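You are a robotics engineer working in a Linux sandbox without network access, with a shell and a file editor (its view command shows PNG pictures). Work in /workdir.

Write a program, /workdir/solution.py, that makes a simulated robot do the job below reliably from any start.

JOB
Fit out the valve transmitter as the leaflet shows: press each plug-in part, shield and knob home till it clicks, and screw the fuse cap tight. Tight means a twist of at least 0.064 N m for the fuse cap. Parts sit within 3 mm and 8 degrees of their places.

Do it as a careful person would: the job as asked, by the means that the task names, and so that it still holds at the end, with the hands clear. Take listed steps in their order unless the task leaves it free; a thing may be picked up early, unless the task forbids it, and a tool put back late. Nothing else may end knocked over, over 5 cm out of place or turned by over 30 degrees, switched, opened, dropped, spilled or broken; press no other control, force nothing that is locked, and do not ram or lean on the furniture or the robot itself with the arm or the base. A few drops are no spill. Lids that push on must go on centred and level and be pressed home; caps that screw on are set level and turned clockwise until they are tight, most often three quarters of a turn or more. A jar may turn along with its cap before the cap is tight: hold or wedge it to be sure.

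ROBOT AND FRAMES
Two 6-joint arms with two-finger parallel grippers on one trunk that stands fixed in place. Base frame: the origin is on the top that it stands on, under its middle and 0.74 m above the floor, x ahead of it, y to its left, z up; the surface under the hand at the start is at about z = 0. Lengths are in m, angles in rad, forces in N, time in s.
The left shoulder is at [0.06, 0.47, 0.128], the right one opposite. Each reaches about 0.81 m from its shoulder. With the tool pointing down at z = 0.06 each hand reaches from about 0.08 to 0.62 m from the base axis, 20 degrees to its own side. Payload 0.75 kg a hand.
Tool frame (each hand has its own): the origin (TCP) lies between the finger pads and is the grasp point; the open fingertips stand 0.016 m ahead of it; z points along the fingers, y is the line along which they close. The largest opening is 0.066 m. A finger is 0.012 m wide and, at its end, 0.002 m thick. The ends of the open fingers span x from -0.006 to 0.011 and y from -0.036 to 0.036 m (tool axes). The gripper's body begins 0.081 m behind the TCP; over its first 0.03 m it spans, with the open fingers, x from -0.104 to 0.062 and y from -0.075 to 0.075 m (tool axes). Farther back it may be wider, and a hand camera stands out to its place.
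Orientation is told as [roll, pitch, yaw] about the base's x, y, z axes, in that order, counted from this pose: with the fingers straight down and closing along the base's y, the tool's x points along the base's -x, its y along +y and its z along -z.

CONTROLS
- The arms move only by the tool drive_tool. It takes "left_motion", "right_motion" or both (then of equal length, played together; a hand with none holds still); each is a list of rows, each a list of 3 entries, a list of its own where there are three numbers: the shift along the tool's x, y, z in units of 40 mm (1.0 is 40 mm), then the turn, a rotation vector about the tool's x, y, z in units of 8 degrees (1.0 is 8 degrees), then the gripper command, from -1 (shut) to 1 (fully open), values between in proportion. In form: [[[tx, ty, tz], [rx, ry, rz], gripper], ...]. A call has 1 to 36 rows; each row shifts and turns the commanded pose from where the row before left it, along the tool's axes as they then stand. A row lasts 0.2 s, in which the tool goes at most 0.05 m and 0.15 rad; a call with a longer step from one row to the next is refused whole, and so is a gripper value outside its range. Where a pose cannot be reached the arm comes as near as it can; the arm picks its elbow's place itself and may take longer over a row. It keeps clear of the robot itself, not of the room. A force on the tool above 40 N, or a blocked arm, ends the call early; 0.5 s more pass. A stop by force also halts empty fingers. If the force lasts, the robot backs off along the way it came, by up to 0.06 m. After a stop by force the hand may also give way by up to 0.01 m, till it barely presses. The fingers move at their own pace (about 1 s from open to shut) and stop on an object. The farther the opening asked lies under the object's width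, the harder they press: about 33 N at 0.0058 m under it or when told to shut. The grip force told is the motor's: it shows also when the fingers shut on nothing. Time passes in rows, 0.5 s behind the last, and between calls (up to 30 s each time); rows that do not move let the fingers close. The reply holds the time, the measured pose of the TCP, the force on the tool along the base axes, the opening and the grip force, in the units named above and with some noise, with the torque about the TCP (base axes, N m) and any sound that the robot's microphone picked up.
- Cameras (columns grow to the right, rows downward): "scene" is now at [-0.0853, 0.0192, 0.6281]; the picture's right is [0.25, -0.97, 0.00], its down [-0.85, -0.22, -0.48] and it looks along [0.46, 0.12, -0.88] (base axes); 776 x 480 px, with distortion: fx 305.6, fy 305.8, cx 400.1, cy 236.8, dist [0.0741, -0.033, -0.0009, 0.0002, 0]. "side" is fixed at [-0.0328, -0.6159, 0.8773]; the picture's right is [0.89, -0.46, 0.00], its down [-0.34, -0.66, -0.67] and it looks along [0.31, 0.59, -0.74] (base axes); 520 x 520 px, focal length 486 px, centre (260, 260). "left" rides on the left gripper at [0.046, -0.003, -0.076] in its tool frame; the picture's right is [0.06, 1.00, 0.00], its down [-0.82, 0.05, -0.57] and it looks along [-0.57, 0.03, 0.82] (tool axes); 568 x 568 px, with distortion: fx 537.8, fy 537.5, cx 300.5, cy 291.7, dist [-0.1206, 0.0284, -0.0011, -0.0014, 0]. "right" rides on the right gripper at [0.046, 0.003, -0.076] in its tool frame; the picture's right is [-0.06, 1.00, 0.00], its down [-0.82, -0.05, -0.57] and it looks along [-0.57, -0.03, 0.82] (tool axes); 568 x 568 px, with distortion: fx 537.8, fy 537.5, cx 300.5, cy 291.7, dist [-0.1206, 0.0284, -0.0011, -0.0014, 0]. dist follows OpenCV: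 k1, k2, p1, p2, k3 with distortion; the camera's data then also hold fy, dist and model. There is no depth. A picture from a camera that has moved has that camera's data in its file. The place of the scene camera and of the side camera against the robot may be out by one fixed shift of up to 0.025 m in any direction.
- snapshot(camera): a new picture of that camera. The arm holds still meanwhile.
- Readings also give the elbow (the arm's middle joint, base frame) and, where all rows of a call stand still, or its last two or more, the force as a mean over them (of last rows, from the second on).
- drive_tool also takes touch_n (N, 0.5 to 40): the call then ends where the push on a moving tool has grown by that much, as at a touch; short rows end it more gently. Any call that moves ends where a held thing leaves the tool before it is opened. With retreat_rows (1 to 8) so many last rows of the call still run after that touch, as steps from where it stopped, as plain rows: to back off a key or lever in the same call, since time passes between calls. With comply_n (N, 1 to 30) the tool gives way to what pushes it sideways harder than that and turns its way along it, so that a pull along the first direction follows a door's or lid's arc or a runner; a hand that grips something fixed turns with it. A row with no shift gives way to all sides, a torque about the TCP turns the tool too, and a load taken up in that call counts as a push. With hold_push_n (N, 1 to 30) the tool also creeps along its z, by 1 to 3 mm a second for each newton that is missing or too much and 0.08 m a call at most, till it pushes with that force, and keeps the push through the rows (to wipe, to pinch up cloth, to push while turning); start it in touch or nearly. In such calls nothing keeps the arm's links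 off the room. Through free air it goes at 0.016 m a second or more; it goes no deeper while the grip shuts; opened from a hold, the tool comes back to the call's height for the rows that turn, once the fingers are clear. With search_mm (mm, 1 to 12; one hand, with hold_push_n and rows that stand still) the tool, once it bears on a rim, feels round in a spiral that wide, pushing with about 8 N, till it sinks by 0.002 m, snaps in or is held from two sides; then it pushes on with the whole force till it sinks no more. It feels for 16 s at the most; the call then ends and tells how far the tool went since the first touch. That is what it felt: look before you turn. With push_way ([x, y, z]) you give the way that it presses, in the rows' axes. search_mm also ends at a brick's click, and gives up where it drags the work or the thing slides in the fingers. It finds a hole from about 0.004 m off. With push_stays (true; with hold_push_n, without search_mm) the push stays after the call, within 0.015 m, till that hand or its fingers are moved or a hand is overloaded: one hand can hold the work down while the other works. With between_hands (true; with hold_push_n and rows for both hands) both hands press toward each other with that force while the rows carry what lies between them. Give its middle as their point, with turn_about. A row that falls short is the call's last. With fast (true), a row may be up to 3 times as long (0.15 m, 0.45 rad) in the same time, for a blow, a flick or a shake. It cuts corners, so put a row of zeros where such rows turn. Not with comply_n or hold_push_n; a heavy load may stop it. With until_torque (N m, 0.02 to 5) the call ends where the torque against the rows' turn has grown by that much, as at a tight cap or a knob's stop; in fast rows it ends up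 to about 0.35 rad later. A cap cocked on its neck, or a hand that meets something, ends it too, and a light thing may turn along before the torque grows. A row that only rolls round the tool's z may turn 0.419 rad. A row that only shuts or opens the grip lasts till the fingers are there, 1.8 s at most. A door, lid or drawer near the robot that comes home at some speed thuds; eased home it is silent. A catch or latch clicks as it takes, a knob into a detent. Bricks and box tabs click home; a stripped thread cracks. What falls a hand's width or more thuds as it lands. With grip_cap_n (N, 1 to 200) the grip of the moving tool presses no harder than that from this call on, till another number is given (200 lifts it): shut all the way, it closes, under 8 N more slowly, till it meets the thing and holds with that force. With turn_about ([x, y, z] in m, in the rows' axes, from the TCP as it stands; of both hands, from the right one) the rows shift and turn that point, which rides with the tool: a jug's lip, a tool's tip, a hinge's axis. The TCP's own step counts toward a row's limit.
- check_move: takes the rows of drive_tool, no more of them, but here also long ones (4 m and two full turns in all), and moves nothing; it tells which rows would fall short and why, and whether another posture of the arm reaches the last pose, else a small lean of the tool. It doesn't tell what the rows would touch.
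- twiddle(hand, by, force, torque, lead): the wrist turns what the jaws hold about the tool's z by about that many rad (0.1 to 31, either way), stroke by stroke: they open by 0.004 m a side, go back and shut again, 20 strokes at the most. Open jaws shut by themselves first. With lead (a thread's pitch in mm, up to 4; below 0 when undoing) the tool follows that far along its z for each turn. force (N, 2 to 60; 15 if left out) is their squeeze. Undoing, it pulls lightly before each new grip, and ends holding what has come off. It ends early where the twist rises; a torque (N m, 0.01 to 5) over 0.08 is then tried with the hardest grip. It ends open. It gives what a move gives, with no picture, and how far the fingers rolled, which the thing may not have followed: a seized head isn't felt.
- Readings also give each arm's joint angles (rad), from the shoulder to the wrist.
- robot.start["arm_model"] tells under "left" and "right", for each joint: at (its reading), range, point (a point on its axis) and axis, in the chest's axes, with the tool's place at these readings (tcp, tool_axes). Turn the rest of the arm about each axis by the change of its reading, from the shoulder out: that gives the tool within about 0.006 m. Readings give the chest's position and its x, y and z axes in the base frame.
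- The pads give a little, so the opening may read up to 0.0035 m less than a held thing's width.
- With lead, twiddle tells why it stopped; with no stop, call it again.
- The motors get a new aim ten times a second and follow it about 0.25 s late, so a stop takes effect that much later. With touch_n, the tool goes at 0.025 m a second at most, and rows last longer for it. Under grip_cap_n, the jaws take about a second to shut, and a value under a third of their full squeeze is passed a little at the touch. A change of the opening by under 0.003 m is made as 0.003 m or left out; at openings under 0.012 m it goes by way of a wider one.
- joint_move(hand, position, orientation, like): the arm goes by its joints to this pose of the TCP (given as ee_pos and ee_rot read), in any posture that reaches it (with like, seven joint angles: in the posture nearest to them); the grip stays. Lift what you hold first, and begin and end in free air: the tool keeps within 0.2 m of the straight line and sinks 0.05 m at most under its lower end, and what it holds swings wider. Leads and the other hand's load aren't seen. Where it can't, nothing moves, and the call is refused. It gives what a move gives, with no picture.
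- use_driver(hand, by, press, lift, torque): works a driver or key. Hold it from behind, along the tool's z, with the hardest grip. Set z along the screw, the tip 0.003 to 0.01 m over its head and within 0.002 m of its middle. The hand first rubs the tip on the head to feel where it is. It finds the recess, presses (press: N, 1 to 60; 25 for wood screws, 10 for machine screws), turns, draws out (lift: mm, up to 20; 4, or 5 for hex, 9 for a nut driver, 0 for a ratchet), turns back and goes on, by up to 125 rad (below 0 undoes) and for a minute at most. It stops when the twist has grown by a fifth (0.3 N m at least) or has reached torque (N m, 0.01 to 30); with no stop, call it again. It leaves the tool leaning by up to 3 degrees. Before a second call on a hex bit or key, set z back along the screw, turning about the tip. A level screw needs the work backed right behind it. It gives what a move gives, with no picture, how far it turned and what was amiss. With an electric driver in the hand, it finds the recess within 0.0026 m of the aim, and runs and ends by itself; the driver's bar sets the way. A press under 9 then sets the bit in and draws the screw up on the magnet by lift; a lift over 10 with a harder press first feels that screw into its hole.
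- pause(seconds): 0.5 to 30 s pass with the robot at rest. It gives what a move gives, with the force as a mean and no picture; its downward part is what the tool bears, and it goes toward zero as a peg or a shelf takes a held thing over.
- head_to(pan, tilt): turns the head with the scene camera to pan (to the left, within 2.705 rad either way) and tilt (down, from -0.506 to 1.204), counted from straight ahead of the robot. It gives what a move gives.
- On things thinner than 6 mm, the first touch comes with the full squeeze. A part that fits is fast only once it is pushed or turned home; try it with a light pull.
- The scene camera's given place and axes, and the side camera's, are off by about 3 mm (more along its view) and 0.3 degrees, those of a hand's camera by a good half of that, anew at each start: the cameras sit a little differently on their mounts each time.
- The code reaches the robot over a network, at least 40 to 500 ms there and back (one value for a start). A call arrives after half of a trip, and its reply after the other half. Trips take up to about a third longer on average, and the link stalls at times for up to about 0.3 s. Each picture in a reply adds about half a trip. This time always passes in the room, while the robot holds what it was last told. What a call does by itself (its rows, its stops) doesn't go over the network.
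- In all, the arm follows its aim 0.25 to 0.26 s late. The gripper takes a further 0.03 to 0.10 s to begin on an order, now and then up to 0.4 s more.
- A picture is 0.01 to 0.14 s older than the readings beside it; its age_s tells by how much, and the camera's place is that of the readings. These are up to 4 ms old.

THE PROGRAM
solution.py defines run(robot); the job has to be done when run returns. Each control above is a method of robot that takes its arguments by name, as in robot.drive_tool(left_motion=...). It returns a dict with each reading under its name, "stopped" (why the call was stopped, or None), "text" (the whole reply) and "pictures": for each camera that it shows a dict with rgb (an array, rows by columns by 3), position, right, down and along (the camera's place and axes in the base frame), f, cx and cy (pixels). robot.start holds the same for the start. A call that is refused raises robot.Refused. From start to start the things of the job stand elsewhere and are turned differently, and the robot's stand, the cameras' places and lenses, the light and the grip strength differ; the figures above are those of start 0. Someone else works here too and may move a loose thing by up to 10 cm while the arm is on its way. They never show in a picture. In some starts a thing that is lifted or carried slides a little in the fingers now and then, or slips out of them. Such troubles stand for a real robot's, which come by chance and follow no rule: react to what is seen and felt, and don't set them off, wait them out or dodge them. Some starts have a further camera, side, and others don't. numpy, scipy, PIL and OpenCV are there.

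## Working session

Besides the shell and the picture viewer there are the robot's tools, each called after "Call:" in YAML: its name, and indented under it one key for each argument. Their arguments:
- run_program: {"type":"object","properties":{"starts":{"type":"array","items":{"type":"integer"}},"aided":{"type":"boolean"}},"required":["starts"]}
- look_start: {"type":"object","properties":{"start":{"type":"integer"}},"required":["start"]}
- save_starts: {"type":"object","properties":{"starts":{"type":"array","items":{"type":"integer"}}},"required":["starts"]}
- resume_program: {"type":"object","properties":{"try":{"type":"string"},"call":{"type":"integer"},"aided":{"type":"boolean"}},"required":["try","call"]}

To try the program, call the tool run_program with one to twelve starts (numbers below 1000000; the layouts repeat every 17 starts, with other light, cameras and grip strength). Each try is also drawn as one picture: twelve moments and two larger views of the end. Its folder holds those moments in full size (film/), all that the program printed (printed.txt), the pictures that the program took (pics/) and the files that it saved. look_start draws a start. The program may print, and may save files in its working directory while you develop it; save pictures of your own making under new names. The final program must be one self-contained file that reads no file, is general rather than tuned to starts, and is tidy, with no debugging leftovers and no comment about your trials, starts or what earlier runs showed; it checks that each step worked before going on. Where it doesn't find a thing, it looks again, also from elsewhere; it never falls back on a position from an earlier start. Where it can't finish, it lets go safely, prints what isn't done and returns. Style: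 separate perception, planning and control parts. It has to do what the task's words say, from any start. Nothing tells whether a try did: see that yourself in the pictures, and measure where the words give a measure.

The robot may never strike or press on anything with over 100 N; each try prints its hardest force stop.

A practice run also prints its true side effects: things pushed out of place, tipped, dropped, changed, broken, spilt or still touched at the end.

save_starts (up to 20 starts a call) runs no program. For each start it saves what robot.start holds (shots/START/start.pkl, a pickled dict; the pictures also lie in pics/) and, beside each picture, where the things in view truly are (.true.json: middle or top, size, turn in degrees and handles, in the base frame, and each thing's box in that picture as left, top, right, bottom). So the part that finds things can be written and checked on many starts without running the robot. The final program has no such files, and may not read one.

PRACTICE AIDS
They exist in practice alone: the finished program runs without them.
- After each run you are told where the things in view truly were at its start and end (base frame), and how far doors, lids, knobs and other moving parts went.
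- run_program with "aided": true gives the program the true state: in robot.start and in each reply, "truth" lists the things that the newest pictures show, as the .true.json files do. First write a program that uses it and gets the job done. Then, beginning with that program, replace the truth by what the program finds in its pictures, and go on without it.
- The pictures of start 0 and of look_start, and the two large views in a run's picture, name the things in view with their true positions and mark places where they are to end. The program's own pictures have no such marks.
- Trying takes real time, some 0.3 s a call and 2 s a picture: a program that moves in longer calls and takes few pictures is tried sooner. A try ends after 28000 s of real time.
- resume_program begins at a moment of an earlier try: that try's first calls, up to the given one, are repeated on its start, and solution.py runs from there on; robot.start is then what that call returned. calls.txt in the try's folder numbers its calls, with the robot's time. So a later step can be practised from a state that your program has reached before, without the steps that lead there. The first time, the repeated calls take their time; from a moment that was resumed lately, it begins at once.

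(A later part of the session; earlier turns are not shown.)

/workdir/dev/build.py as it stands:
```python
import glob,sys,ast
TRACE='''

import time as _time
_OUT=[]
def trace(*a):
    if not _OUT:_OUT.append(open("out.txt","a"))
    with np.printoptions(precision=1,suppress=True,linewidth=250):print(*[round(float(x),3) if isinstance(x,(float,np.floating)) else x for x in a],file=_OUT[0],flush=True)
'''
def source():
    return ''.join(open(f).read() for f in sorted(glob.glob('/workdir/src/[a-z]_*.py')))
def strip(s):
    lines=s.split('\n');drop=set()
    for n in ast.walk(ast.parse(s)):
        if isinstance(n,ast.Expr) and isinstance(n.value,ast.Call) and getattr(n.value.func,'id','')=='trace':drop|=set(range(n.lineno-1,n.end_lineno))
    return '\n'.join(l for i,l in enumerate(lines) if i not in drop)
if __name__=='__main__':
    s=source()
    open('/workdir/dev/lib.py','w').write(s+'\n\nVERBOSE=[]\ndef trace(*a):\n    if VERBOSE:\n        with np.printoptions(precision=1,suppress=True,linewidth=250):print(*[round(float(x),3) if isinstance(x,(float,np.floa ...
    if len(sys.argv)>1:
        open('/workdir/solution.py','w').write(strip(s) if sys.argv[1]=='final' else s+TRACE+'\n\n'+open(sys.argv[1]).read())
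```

Call:
run_program:
  starts: [378,362,373,359,368,371,363,366]

```text
start 378: the program ran to its end; ended at 2371 s after 1096 calls; force stops 0; side effects: none; picture: runs/057_start378/film.png
truly, at the start (base frame, m): anode cooler middle [0.388, 0.265, 0.009], turned -55.0 degrees; anode cooler middle [0.123, 0.346, 0.009], turned 68.0 degrees; cartridge fuse middle [0.2, -0.262, 0.019], turned -118.0 degrees; output valve middle [0.454, 0.239, 0.018], turned 2.0 degrees; output valve middle [0.478, 0.356, 0.018], turned -37.0 degrees; tank coil middle [0.443, 0.053, 0.015], turned -178.0 degrees; antenna relay middle [0.138, 0.214, 0.014], turned -97.0 degrees; small valve middle [0.347, -0.143, 0.01], turned 2.0 degrees; valve shield middle [0.453, -0.038, 0.016], turned -93.0 degrees; small valve middle [0.279, -0.334, 0.011], turned 100.0 degrees; valve shield middle [0.366, -0.3, 0.016], turned -140.0 degrees; small valve middle [0.441, -0.199, 0.01], turned 89.0 degrees; valve shield middle [0.475, -0.417, 0.016], turned -76.0 degrees; red crystal middle [0.146, -0.085, 0.005], turned -175.0 degrees; yellow crystal middle [0.417, -0.409, 0.005], turned 6.0 degrees; blue crystal middle [0.455, -0.108, 0.005], turned -54.0 degrees
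truly, at the end (base frame, m): anode cooler middle [0.354, 0.058, 0.153], turned 19.0 degrees; anode cooler middle [0.354, -0.008, 0.153], turned -143.0 degrees; cartridge fuse middle [0.286, 0.164, 0.069], turned 137.0 degrees; output valve middle [0.354, 0.058, 0.102], turned 27.0 degrees; output valve middle [0.354, -0.008, 0.102], turned 25.0 degrees; tank coil middle [0.354, -0.074, 0.084], turned 82.0 degrees; antenna relay middle [0.286, 0.112, 0.072], turned 180.0 degrees; valve shield middle [0.292, 0.058, 0.08], turned -132.0 degrees; small valve middle [0.292, -0.058, 0.077], turned 146.0 degrees; valve shield middle [0.292, 0.0, 0.08], turned -81.0 degrees; small valve middle [0.292, 0.058, 0.077], turned -123.0 degrees; valve shield middle [0.292, -0.058, 0.08], turned -147.0 degrees; red crystal middle [0.236, 0.158, 0.064], turned -90.0 degrees; yellow crystal middle [0.236, 0.108, 0.064], turned -90.0 degrees; blue crystal middle [0.236, 0.058, 0.064], turned -90.0 degrees; fuse cap middle [0.286, 0.164, 0.081], turned -146.0 degrees
Trying again: the fingers do not get down to the small valve.

start 362: the program ran to its end; ended at 2474 s after 1056 calls; force stops 0; side effects: none; picture: runs/057_start362/film.png
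truly, at the start (base frame, m): anode cooler middle [0.131, 0.15, 0.009], turned -34.0 degrees; anode cooler middle [0.02, 0.346, 0.009], turned -140.0 degrees; cartridge fuse middle [0.432, -0.273, 0.019], turned -145.0 degrees; output valve middle [0.14, 0.211, 0.019], turned 82.0 degrees; output valve middle [0.235, 0.477, 0.018], turned -127.0 degrees; tank coil middle [0.564, 0.348, 0.015], turned 7.0 degrees; antenna relay middle [0.435, 0.085, 0.014], turned -169.0 degrees; small valve middle [0.41, -0.321, 0.01], turned 101.0 degrees; valve shield middle [0.381, -0.21, 0.016], turned -71.0 degrees; small valve middle [0.327, -0.353, 0.01], turned -175.0 degrees; valve shield middle [0.27, -0.343, 0.016], turned -101.0 degrees; small valve middle [0.279, -0.442, 0.01], turned -85.0 degrees; valve shield middle [0.392, -0.414, 0.016], turned -6.0 degrees; red crystal middle [0.136, -0.349, 0.005], turned -173.0 degrees; yellow crystal middle [0.151, -0.214, 0.005], turned -137.0 degrees; blue crystal middle [0.343, -0.272, 0.005], turned -104.0 degrees
truly, at the end (base frame, m): anode cooler middle [0.354, -0.008, 0.153], turned 26.0 degrees; anode cooler middle [0.354, 0.058, 0.153], turned -22.0 degrees; cartridge fuse middle [0.286, 0.164, 0.069], turned -160.0 degrees; output valve middle [0.354, -0.008, 0.102], turned 76.0 degrees; output valve middle [0.354, 0.058, 0.102], turned 56.0 degrees; tank coil middle [0.354, -0.074, 0.084], turned 83.0 degrees; antenna relay middle [0.286, 0.112, 0.072], turned 180.0 degrees; small valve middle [0.292, 0.0, 0.077], turned -93.0 degrees; valve shield middle [0.292, 0.058, 0.08], turned -150.0 degrees; small valve middle [0.292, -0.058, 0.077], turned -73.0 degrees; valve shield middle [0.292, 0.0, 0.08],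 turned -102.0 degrees; small valve middle [0.292, 0.058, 0.077], turned -109.0 degrees; valve shield middle [0.292, -0.058, 0.08], turned -134.0 degrees; red crystal middle [0.236, 0.158, 0.064], turned -89.0 degrees; yellow crystal middle [0.236, 0.108, 0.064], turned -90.0 degrees; blue crystal middle [0.236, 0.058, 0.064], turned -89.0 degrees

start 373: the program ran to its end; ended at 2364 s after 1032 calls; force stops 0; side effects: none; picture: runs/057_start373/film.png
truly, at the start (base frame, m): anode cooler middle [0.486, 0.212, 0.009], turned 150.0 degrees; anode cooler middle [0.386, 0.487, 0.009], turned -107.0 degrees; cartridge fuse middle [0.435, -0.486, 0.019], turned 52.0 degrees; output valve middle [0.247, 0.334, 0.018], turned 170.0 degrees; output valve middle [0.523, 0.341, 0.018], turned -19.0 degrees; tank coil middle [0.109, 0.195, 0.015], turned -69.0 degrees; antenna relay middle [0.38, 0.425, 0.014], turned 143.0 degrees; small valve middle [0.501, -0.473, 0.01], turned 12.0 degrees; valve shield middle [0.118, -0.093, 0.016], turned -100.0 degrees; small valve middle [0.484, -0.027, 0.01], turned 75.0 degrees; valve shield middle [0.141, -0.252, 0.016], turned -109.0 degrees; small valve middle [0.521, -0.249, 0.01], turned -123.0 degrees; valve shield middle [0.207, -0.239, 0.016], turned 88.0 degrees; red crystal middle [0.44, -0.379, 0.005], turned 81.0 degrees; yellow crystal middle [0.215, 0.028, 0.005], turned -89.0 degrees; blue crystal middle [0.433, -0.205, 0.005], turned -141.0 degrees
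truly, at the end (base frame, m): anode cooler middle [0.404, -0.058, 0.153], turned 178.0 degrees; anode cooler middle [0.404, 0.008, 0.153], turned 117.0 degrees; cartridge fuse middle [0.336, 0.114, 0.069], turned -143.0 degrees; output valve middle [0.404, -0.058, 0.102], turned 100.0 degrees; output valve middle [0.404, 0.008, 0.102], turned 23.0 degrees; tank coil middle [0.404, -0.124, 0.084], turned 136.0 degrees; antenna relay middle [0.336, 0.062, 0.072], turned 180.0 degrees; small valve middle [0.342, -0.05, 0.077], turned -138.0 degrees; valve shield middle [0.342, 0.008, 0.08], turned -134.0 degrees; valve shield middle [0.342, -0.05, 0.08], turned -149.0 degrees; small valve middle [0.342, -0.108, 0.077], turned -83.0 degrees; valve shield middle [0.342, -0.108, 0.08], turned 160.0 degrees; red crystal middle [0.286, 0.108, 0.064], turned 90.0 degrees; yellow crystal middle [0.286, 0.058, 0.064], turned 89.0 degrees; blue crystal middle [0.286, 0.008, 0.064], turned -90.0 degrees; fuse cap middle [0.336, 0.114, 0.081], turned -14.0 degrees

start 359: the program ran to its end; ended at 2559 s after 1046 calls; force stops 0; side effects: none; picture: runs/057_start359/film.png
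truly, at the start (base frame, m): anode cooler middle [0.154, 0.082, 0.009], turned -42.0 degrees; anode cooler middle [0.102, 0.158, 0.009], turned -122.0 degrees; cartridge fuse middle [0.207, -0.072, 0.019], turned 34.0 degrees; output valve middle [0.512, 0.434, 0.018], turned -178.0 degrees; output valve middle [0.562, 0.27, 0.018], turned -4.0 degrees; tank coil middle [0.457, 0.177, 0.015], turned -170.0 degrees; antenna relay middle [0.225, 0.43, 0.014], turned -59.0 degrees; small valve middle [0.164, 0.003, 0.01], turned 92.0 degrees; valve shield middle [0.126, -0.31, 0.016], turned 107.0 degrees; small valve middle [0.539, -0.31, 0.01], turned 138.0 degrees; valve shield middle [0.479, -0.185, 0.016], turned 173.0 degrees; small valve middle [0.183, -0.119, 0.01], turned 87.0 degrees; valve shield middle [0.406, -0.298, 0.016], turned -160.0 degrees; red crystal middle [0.481, -0.268, 0.005], turned 84.0 degrees; yellow crystal middle [0.453, -0.353, 0.005], turned 81.0 degrees; blue crystal middle [0.495, -0.143, 0.005], turned 55.0 degrees
truly, at the end (base frame, m): anode cooler middle [0.404, 0.008, 0.153], turned 33.0 degrees; anode cooler middle [0.404, -0.058, 0.153], turned -18.0 degrees; cartridge fuse middle [0.336, 0.114, 0.069], turned 94.0 degrees; output valve middle [0.404, -0.058, 0.102], turned 27.0 degrees; output valve middle [0.404, 0.008, 0.102], turned 109.0 degrees; tank coil middle [0.404, -0.124, 0.084], turned 172.0 degrees; antenna relay middle [0.336, 0.062, 0.072], turned 180.0 degrees; small valve middle [0.342, -0.108, 0.077], turned -79.0 degrees; valve shield middle [0.342, 0.008, 0.08], turned 180.0 degrees; small valve middle [0.342, 0.008, 0.077], turned -139.0 degrees; valve shield middle [0.342, -0.05, 0.08], turned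 -150.0 degrees; small valve middle [0.342, -0.05, 0.077], turned -139.0 degrees; valve shield middle [0.342, -0.108, 0.08], turned -117.0 degrees; red crystal middle [0.286, 0.108, 0.064], turned 90.0 degrees; yellow crystal middle [0.286, 0.058, 0.064], turned -90.0 degrees; blue crystal middle [0.286, 0.008, 0.064], turned -90.0 degrees

start 368: the program ran to its end; ended at 2222 s after 977 calls; force stops 0; side effects: none; picture: runs/057_start368/film.png
truly, at the start (base frame, m): anode cooler middle [0.17, 0.154, 0.009], turned 105.0 degrees; anode cooler middle [0.48, 0.3, 0.009], turned -45.0 degrees; cartridge fuse middle [0.19, -0.349, 0.019], turned -101.0 degrees; output valve middle [0.186, 0.017, 0.018], turned 174.0 degrees; output valve middle [0.256, 0.416, 0.018], turned 19.0 degrees; tank coil middle [0.464, 0.211, 0.015], turned -97.0 degrees; antenna relay middle [0.499, 0.359, 0.014], turned 165.0 degrees; small valve middle [0.452, -0.273, 0.01], turned -83.0 degrees; valve shield middle [0.416, -0.332, 0.016], turned -142.0 degrees; small valve middle [0.184, -0.144, 0.01], turned -23.0 degrees; valve shield middle [0.461, -0.199, 0.016], turned -105.0 degrees; small valve middle [0.508, -0.369, 0.01], turned 0.0 degrees; valve shield middle [0.452, -0.442, 0.016], turned 83.0 degrees; red crystal middle [0.25, -0.415, 0.005], turned 97.0 degrees; yellow crystal middle [0.362, -0.399, 0.005], turned 1.0 degrees; blue crystal middle [0.314, -0.467, 0.005], turned 53.0 degrees
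truly, at the end (base frame, m): anode cooler middle [0.404, -0.058, 0.153], turned 165.0 degrees; anode cooler middle [0.404, 0.008, 0.153], turned -150.0 degrees; cartridge fuse middle [0.336, 0.114, 0.069], turned 63.0 degrees; output valve middle [0.404, 0.008, 0.102], turned 26.0 degrees; output valve middle [0.404, -0.058, 0.102], turned 115.0 degrees; tank coil middle [0.404, -0.124, 0.084], turned 91.0 degrees; antenna relay middle [0.336, 0.062, 0.072], turned 180.0 degrees; small valve middle [0.342, -0.108, 0.077], turned -79.0 degrees; valve shield middle [0.342, 0.008, 0.08], turned -170.0 degrees; small valve middle [0.342, 0.008, 0.077], turned 161.0 degrees; valve shield middle [0.342, -0.05, 0.08], turned -107.0 degrees; small valve middle [0.342, -0.05, 0.077], turned -135.0 degrees; valve shield middle [0.342, -0.108, 0.08], turned -139.0 degrees; red crystal middle [0.286, 0.108, 0.064], turned 90.0 degrees; yellow crystal middle [0.286, 0.058, 0.064], turned -90.0 degrees; blue crystal middle [0.286, 0.008, 0.064], turned -90.0 degrees

start 371: the program ran to its end; ended at 2371 s after 1092 calls; force stops 0; side effects: none; picture: runs/057_start371/film.png
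truly, at the start (base frame, m): anode cooler middle [0.431, 0.145, 0.009], turned -90.0 degrees; anode cooler middle [0.177, 0.433, 0.009], turned -83.0 degrees; cartridge fuse middle [0.379, -0.246, 0.019], turned -33.0 degrees; output valve middle [0.438, 0.372, 0.018], turned 3.0 degrees; output valve middle [0.293, 0.496, 0.018], turned -132.0 degrees; tank coil middle [0.509, 0.259, 0.015], turned -136.0 degrees; antenna relay middle [0.127, 0.203, 0.014], turned 170.0 degrees; small valve middle [0.449, 0.001, 0.01], turned -56.0 degrees; valve shield middle [0.391, -0.483, 0.016], turned -152.0 degrees; small valve middle [0.084, -0.07, 0.01], turned 27.0 degrees; valve shield middle [0.445, -0.078, 0.016], turned 85.0 degrees; small valve middle [0.495, -0.366, 0.01], turned -175.0 degrees; valve shield middle [0.411, -0.394, 0.016], turned 124.0 degrees; red crystal middle [0.238, -0.437, 0.005], turned -72.0 degrees; yellow crystal middle [0.309, -0.387, 0.005], turned 127.0 degrees; blue crystal middle [0.247, -0.39, 0.005], turned -106.0 degrees
truly, at the end (base frame, m): anode cooler middle [0.354, -0.008, 0.153], turned -16.0 degrees; anode cooler middle [0.354, 0.058, 0.153], turned 7.0 degrees; cartridge fuse middle [0.286, 0.164, 0.069], turned -77.0 degrees; output valve middle [0.354, -0.008, 0.102], turned 26.0 degrees; output valve middle [0.354, 0.058, 0.102], turned 12.0 degrees; tank coil middle [0.354, -0.074, 0.084], turned 64.0 degrees; antenna relay middle [0.286, 0.112, 0.072], turned -180.0 degrees; small valve middle [0.292, -0.058, 0.077], turned -79.0 degrees; valve shield middle [0.292, 0.058, 0.08], turned -109.0 degrees; small valve middle [0.292, 0.0, 0.077], turned -123.0 degrees; valve shield middle [0.292, 0.0, 0.08],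 turned -117.0 degrees; small valve middle [0.292, 0.058, 0.077], turned -109.0 degrees; valve shield middle [0.292, -0.058, 0.08], turned -149.0 degrees; red crystal middle [0.236, 0.158, 0.064], turned -90.0 degrees; yellow crystal middle [0.236, 0.108, 0.064], turned -90.0 degrees; blue crystal middle [0.236, 0.058, 0.064], turned -90.0 degrees

start 363: the program ran to its end; ended at 2322 s after 1001 calls; force stops 0; side effects: none; picture: runs/057_start363/film.png
truly, at the start (base frame, m): anode cooler middle [0.235, 0.51, 0.009], turned 73.0 degrees; anode cooler middle [0.434, 0.262, 0.009], turned -61.0 degrees; cartridge fuse middle [0.347, -0.266, 0.019], turned -136.0 degrees; output valve middle [0.094, 0.241, 0.018], turned -76.0 degrees; output valve middle [0.119, 0.058, 0.018], turned 85.0 degrees; tank coil middle [0.234, 0.419, 0.015], turned 153.0 degrees; antenna relay middle [0.418, 0.502, 0.014], turned 69.0 degrees; small valve middle [0.445, -0.183, 0.01], turned 1.0 degrees; valve shield middle [0.075, -0.228, 0.016], turned 66.0 degrees; small valve middle [0.414, -0.416, 0.01], turned -92.0 degrees; valve shield middle [0.45, -0.011, 0.016], turned 114.0 degrees; small valve middle [0.35, -0.331, 0.01], turned -143.0 degrees; valve shield middle [0.105, -0.328, 0.016], turned 106.0 degrees; red crystal middle [0.294, -0.377, 0.005], turned -141.0 degrees; yellow crystal middle [0.174, -0.184, 0.005], turned -27.0 degrees; blue crystal middle [0.172, -0.377, 0.005], turned 167.0 degrees
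truly, at the end (base frame, m): anode cooler middle [0.354, -0.008, 0.153], turned 132.0 degrees; anode cooler middle [0.354, 0.058, 0.153], turned -62.0 degrees; cartridge fuse middle [0.286, 0.164, 0.069], turned 180.0 degrees; output valve middle [0.354, 0.058, 0.102], turned 56.0 degrees; output valve middle [0.354, -0.008, 0.102], turned 26.0 degrees; tank coil middle [0.354, -0.074, 0.084], turned 179.0 degrees; antenna relay middle [0.286, 0.112, 0.072], turned 180.0 degrees; small valve middle [0.292, -0.058, 0.077], turned -74.0 degrees; valve shield middle [0.292, 0.058, 0.08], turned -146.0 degrees; small valve middle [0.292, 0.058, 0.077], turned -123.0 degrees; valve shield middle [0.292, 0.0, 0.08], turned -90.0 degrees; small valve middle [0.292, 0.0, 0.077], turned -93.0 degrees; valve shield middle [0.292, -0.058, 0.08], turned -106.0 degrees; red crystal middle [0.236, 0.158, 0.064], turned -90.0 degrees; yellow crystal middle [0.236, 0.108, 0.064], turned -90.0 degrees; blue crystal middle [0.236, 0.058, 0.064], turned -89.0 degrees

start 366: the program ran to its end; ended at 2329 s after 1068 calls; force stops 0; side effects: none; picture: runs/057_start366/film.png
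truly, at the start (base frame, m): anode cooler middle [0.148, 0.187, 0.009], turned 37.0 degrees; anode cooler middle [0.214, 0.499, 0.009], turned 12.0 degrees; cartridge fuse middle [0.454, -0.398, 0.019], turned 154.0 degrees; output valve middle [0.482, 0.327, 0.018], turned 130.0 degrees; output valve middle [0.428, 0.449, 0.018], turned -161.0 degrees; tank coil middle [0.399, 0.28, 0.015], turned -75.0 degrees; antenna relay middle [0.076, 0.206, 0.014], turned 138.0 degrees; small valve middle [0.098, -0.167, 0.01], turned 6.0 degrees; valve shield middle [0.299, -0.47, 0.016], turned 70.0 degrees; small valve middle [0.476, -0.342, 0.01], turned -26.0 degrees; valve shield middle [0.144, -0.079, 0.016], turned 104.0 degrees; small valve middle [0.408, -0.33, 0.01], turned -169.0 degrees; valve shield middle [0.042, -0.315, 0.016], turned -17.0 degrees; red crystal middle [0.429, -0.141, 0.005], turned 168.0 degrees; yellow crystal middle [0.413, -0.236, 0.005], turned -93.0 degrees; blue crystal middle [0.364, -0.162, 0.005], turned 8.0 degrees
truly, at the end (base frame, m): anode cooler middle [0.354, 0.057, 0.153], turned 128.0 degrees; anode cooler middle [0.354, -0.008, 0.153], turned 102.0 degrees; cartridge fuse middle [0.286, 0.164, 0.069], turned 137.0 degrees; output valve middle [0.354, -0.008, 0.102], turned 26.0 degrees; output valve middle [0.354, 0.058, 0.102], turned 27.0 degrees; tank coil middle [0.354, -0.074, 0.084], turned 64.0 degrees; antenna relay middle [0.286, 0.112, 0.072], turned 180.0 degrees; small valve middle [0.292, -0.058, 0.077], turned -101.0 degrees; valve shield middle [0.292, 0.058, 0.08], turned -129.0 degrees; small valve middle [0.292, 0.058, 0.077], turned -123.0 degrees; valve shield middle [0.292, 0.0, 0.08], turned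 -120.0 degrees; small valve middle [0.292, 0.0, 0.077], turned -94.0 degrees; valve shield middle [0.292, -0.058, 0.08], turned -35.0 degrees; red crystal middle [0.236, 0.158, 0.064], turned -90.0 degrees; yellow crystal middle [0.236, 0.108, 0.064], turned -90.0 degrees; blue crystal middle [0.236, 0.058, 0.064], turned -90.0 degrees
Trying again: the coil has been moved.
Trying again: the shield has slipped out of the fingers.
```

```bash
cd /workdir; cat src/v_cap.py; for d in runs/057_start* runs/055_start*; do echo $(basename $d) snaps $(grep -c "HEARD.*snap" $d/out.txt) other: $(grep "HEARD" $d/out.txt | grep -v "HEARD snap$" | sed 's/ *HEARD//' | tr '\n' ',') outcomes: $(grep OUTCOME $d/out.txt | awk '$2!="home"{print $2}' | sort | uniq -c | tr '\n' ' '); done; ls runs/057_start366 | grep -v "^o0\|^o1\|state"
```

```text
# ======================================================================
# Control: screwing the fuse cap tight
# ======================================================================

CAP_GRIP = 20
CAP_HOLD = 0.031
CAP_STEP = 0.15
CAP_PUSH = 2
CAP_STROKES = 6
# The twist as it is read, with the wrist's own friction in it, at which the cap is well past tight.
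TIGHT_TWIST = 0.17


def cap_stroke(space, cap, opening):
    """The posture with the hand straight above the cap, and the range through which the wrist can roll there."""
    q = space.kinematics.joints(cap.pose @ shift(z=CAP_HOLD) @ FINGERS_DOWN)
    rolls = np.arange(-2.85, 2.86, 0.05)
    postures = np.c_[np.tile(q[:5], (len(rolls), 1)), rolls]
    free = np.r_[False, space.clearance(postures, opening) > 0, False]
    starts, ends = np.flatnonzero(free[1:] & ~free[:-1]), np.flatnonzero(free[:-1] & ~free[1:])
    if not len(starts):
        return q, 0.0, 0.0
    longest = (ends - starts).argmax()
    return q, rolls[starts[longest]], rolls[ends[longest] - 1]


def turn_cap(arm, q, last_roll, axis):
    """Rolls the wrist on from a posture, bearing down lightly; gives the angle turned and whether the cap is tight."""
    first_roll, twists = q[5], [0.0]
    while q[5] + CAP_STEP < last_roll:
        tool = arm.kinematics.tool(q) @ spin(Z, CAP_STEP)
        tool[Z, 3] = arm.tool[Z, 3] - 0.0003
        q = arm.kinematics.joints(tool)
        if arm.push(tool, axis, CAP_PUSH, rolling=True):
            break
        twists.append(arm.reply[arm.side + "_torque"][Z])
        if twists[-1] > TIGHT_TWIST and twists[-1] + twists[-2] > 1.6 * TIGHT_TWIST:
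            trace("   twists", np.array(twists) * 100)
            return q[5] - first_roll, True
    trace("   twists", np.array(twists) * 100)
    return q[5] - first_roll, False


def tighten_cap(crew, cap):
    """Turns the cap clockwise, stroke by stroke, until it is found tight again on a fresh grip; says whether it was."""
    opening = HOLDS["fuse cap"][2][0] * MM + 0.007
    strokes = {side: cap_stroke(crew.space(side, [cap], 0.0, PARKED[OTHER_SIDE[side]]), cap, opening) for side in SIDES}
    side = max(SIDES, key=lambda s: strokes[s][2] - strokes[s][1])
    arm, (q, first_roll, last_roll) = crew.arms[side], strokes[side]
    trace("cap stroke", side, first_roll, last_roll)
    if last_roll - first_roll < 1:
        raise Trouble("there is no room to turn the fuse cap")
    start = arm.kinematics.tool(np.r_[q[:5], first_roll])
    crew.park(OTHER_SIDE[side])
    arm.open_to(opening)
    was_tight = False
    for _ in range(int(CAP_STROKES * 5.7 / (last_roll - first_roll))):
        crew.travel(side, arm.kinematics.joints(shift(z=0.03) @ start))
        arm.relax()
        arm.go_straight(start, 0.2, True)
        arm.settle(start, np.array([0, 0, 0.008]), 0.0007)
        arm.set_grip(0, grip_cap_n=CAP_GRIP)
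        if abs(arm.opening - opening + 0.0085) > 0.003:
            arm.set_grip(opening, grip_cap_n=FULL_GRIP)
            arm.go_straight(shift(z=0.03) @ arm.tool, 0.3)
            break
        turned, tight = turn_cap(arm, arm.kinematics.joints(start), last_roll, cap.pose[:3, 3])
        arm.ease_off()
        arm.set_grip(opening, grip_cap_n=FULL_GRIP)
        arm.go_straight(shift(z=0.03) @ arm.tool, 0.3)
        if tight and was_tight and turned < 1:
            return True
        was_tight = tight
    return False
057_start359 snaps 16 other: pop, outcomes: 3 silent
057_start362 snaps 15 other: outcomes: 2 silent
057_start363 snaps 15 other: outcomes: 1 silent
057_start366 snaps 15 other: outcomes:
057_start368 snaps 15 other: outcomes: 1 silent
057_start371 snaps 15 other: outcomes: 1 silent
057_start373 snaps 15 other: outcomes: 2 blocked 2 silent
057_start378 snaps 15 other: outcomes: 1 silent
055_start357 snaps 15 other: outcomes: 1 blocked 1 silent
055_start358 snaps 15 other: outcomes: 1 blocked 2 silent
055_start360 snaps 15 other: outcomes: 3 blocked 2 silent
055_start361 snaps 3 other: outcomes: 8 blocked
055_start364 snaps 16 other: pop, outcomes:
055_start369 snaps 15 other: outcomes:
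055_start370 snaps 15 other: outcomes: 3 silent
055_start372 snaps 15 other: outcomes: 1 blocked 1 silent
calls.txt
film
film.png
out.txt
pics
pics.pkl
printed.txt
solution.py
```

View /workdir/runs/057_start366/film.png

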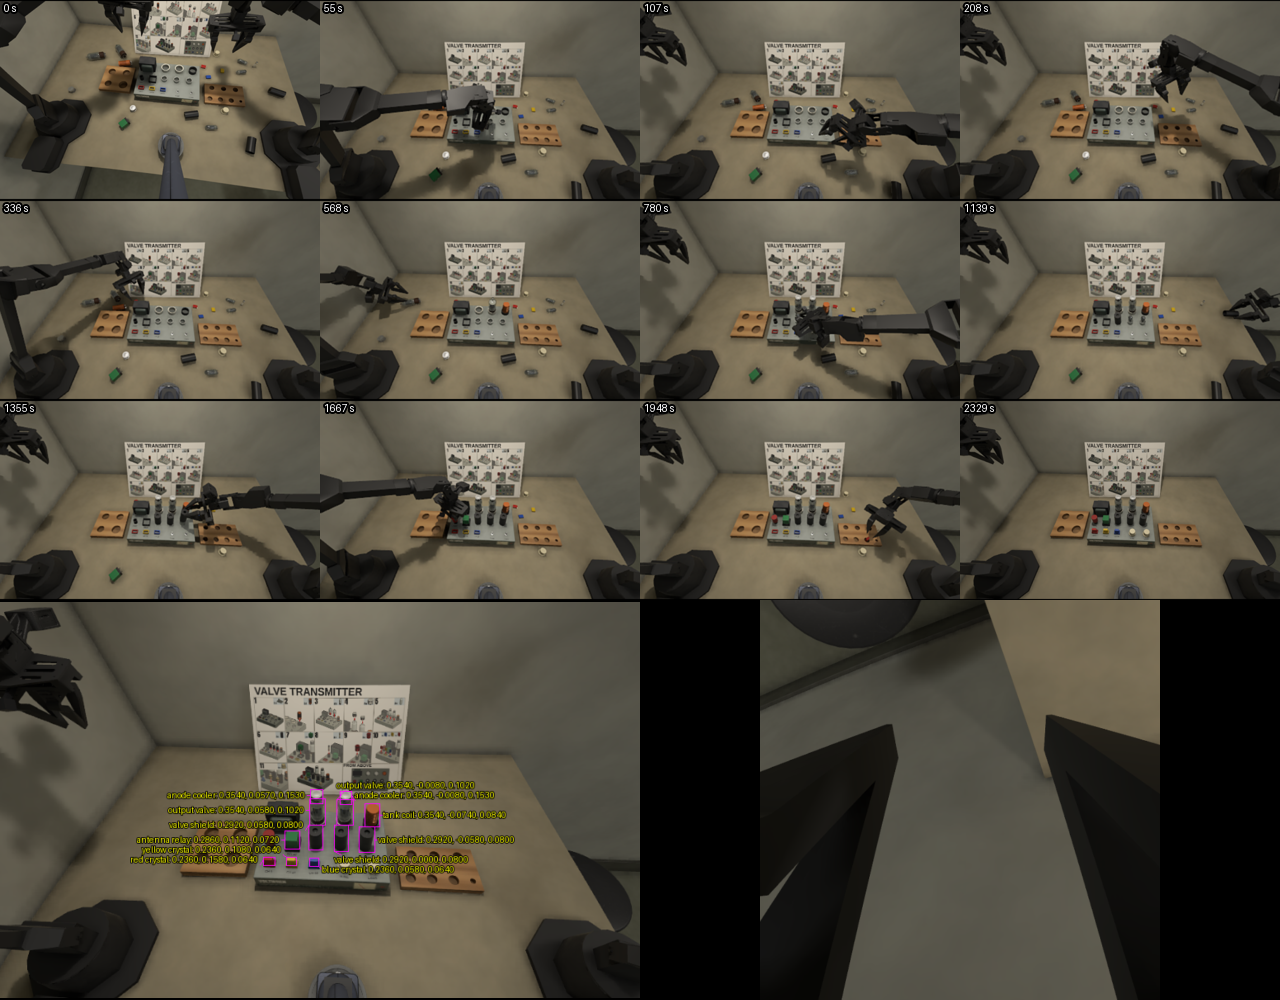

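```bash
cd /workdir && export OMP_NUM_THREADS=1 OPENBLAS_NUM_THREADS=1 && diff -r src bak/src_057 && echo same && python dev/build.py final && python tmp/lint.py; ls dev/resume.txt; wc solution.py; cmp solution.py tmp/final_c.py && echo identical; grep -n "trace\|open(\|pickle\|truth" solution.py | head
```

```text
same
attrs never read set()
3399 lines
  3398  20731 174428 solution.py
identical
1363:    is_open = bench.is_open(view.points(0.005)) & view.clear_of(known)
1385:    is_open = bench.is_open(view.points(0.005)) & view.clear_of(other for other in bench.parts if other is not part)
1608:    def is_open(self, points, margin=0.0):
1623:        return points[self.is_open(points, margin) & (points[:, X] > -0.02)]ls: cannot access 'dev/resume.txt': No such file or directory
```

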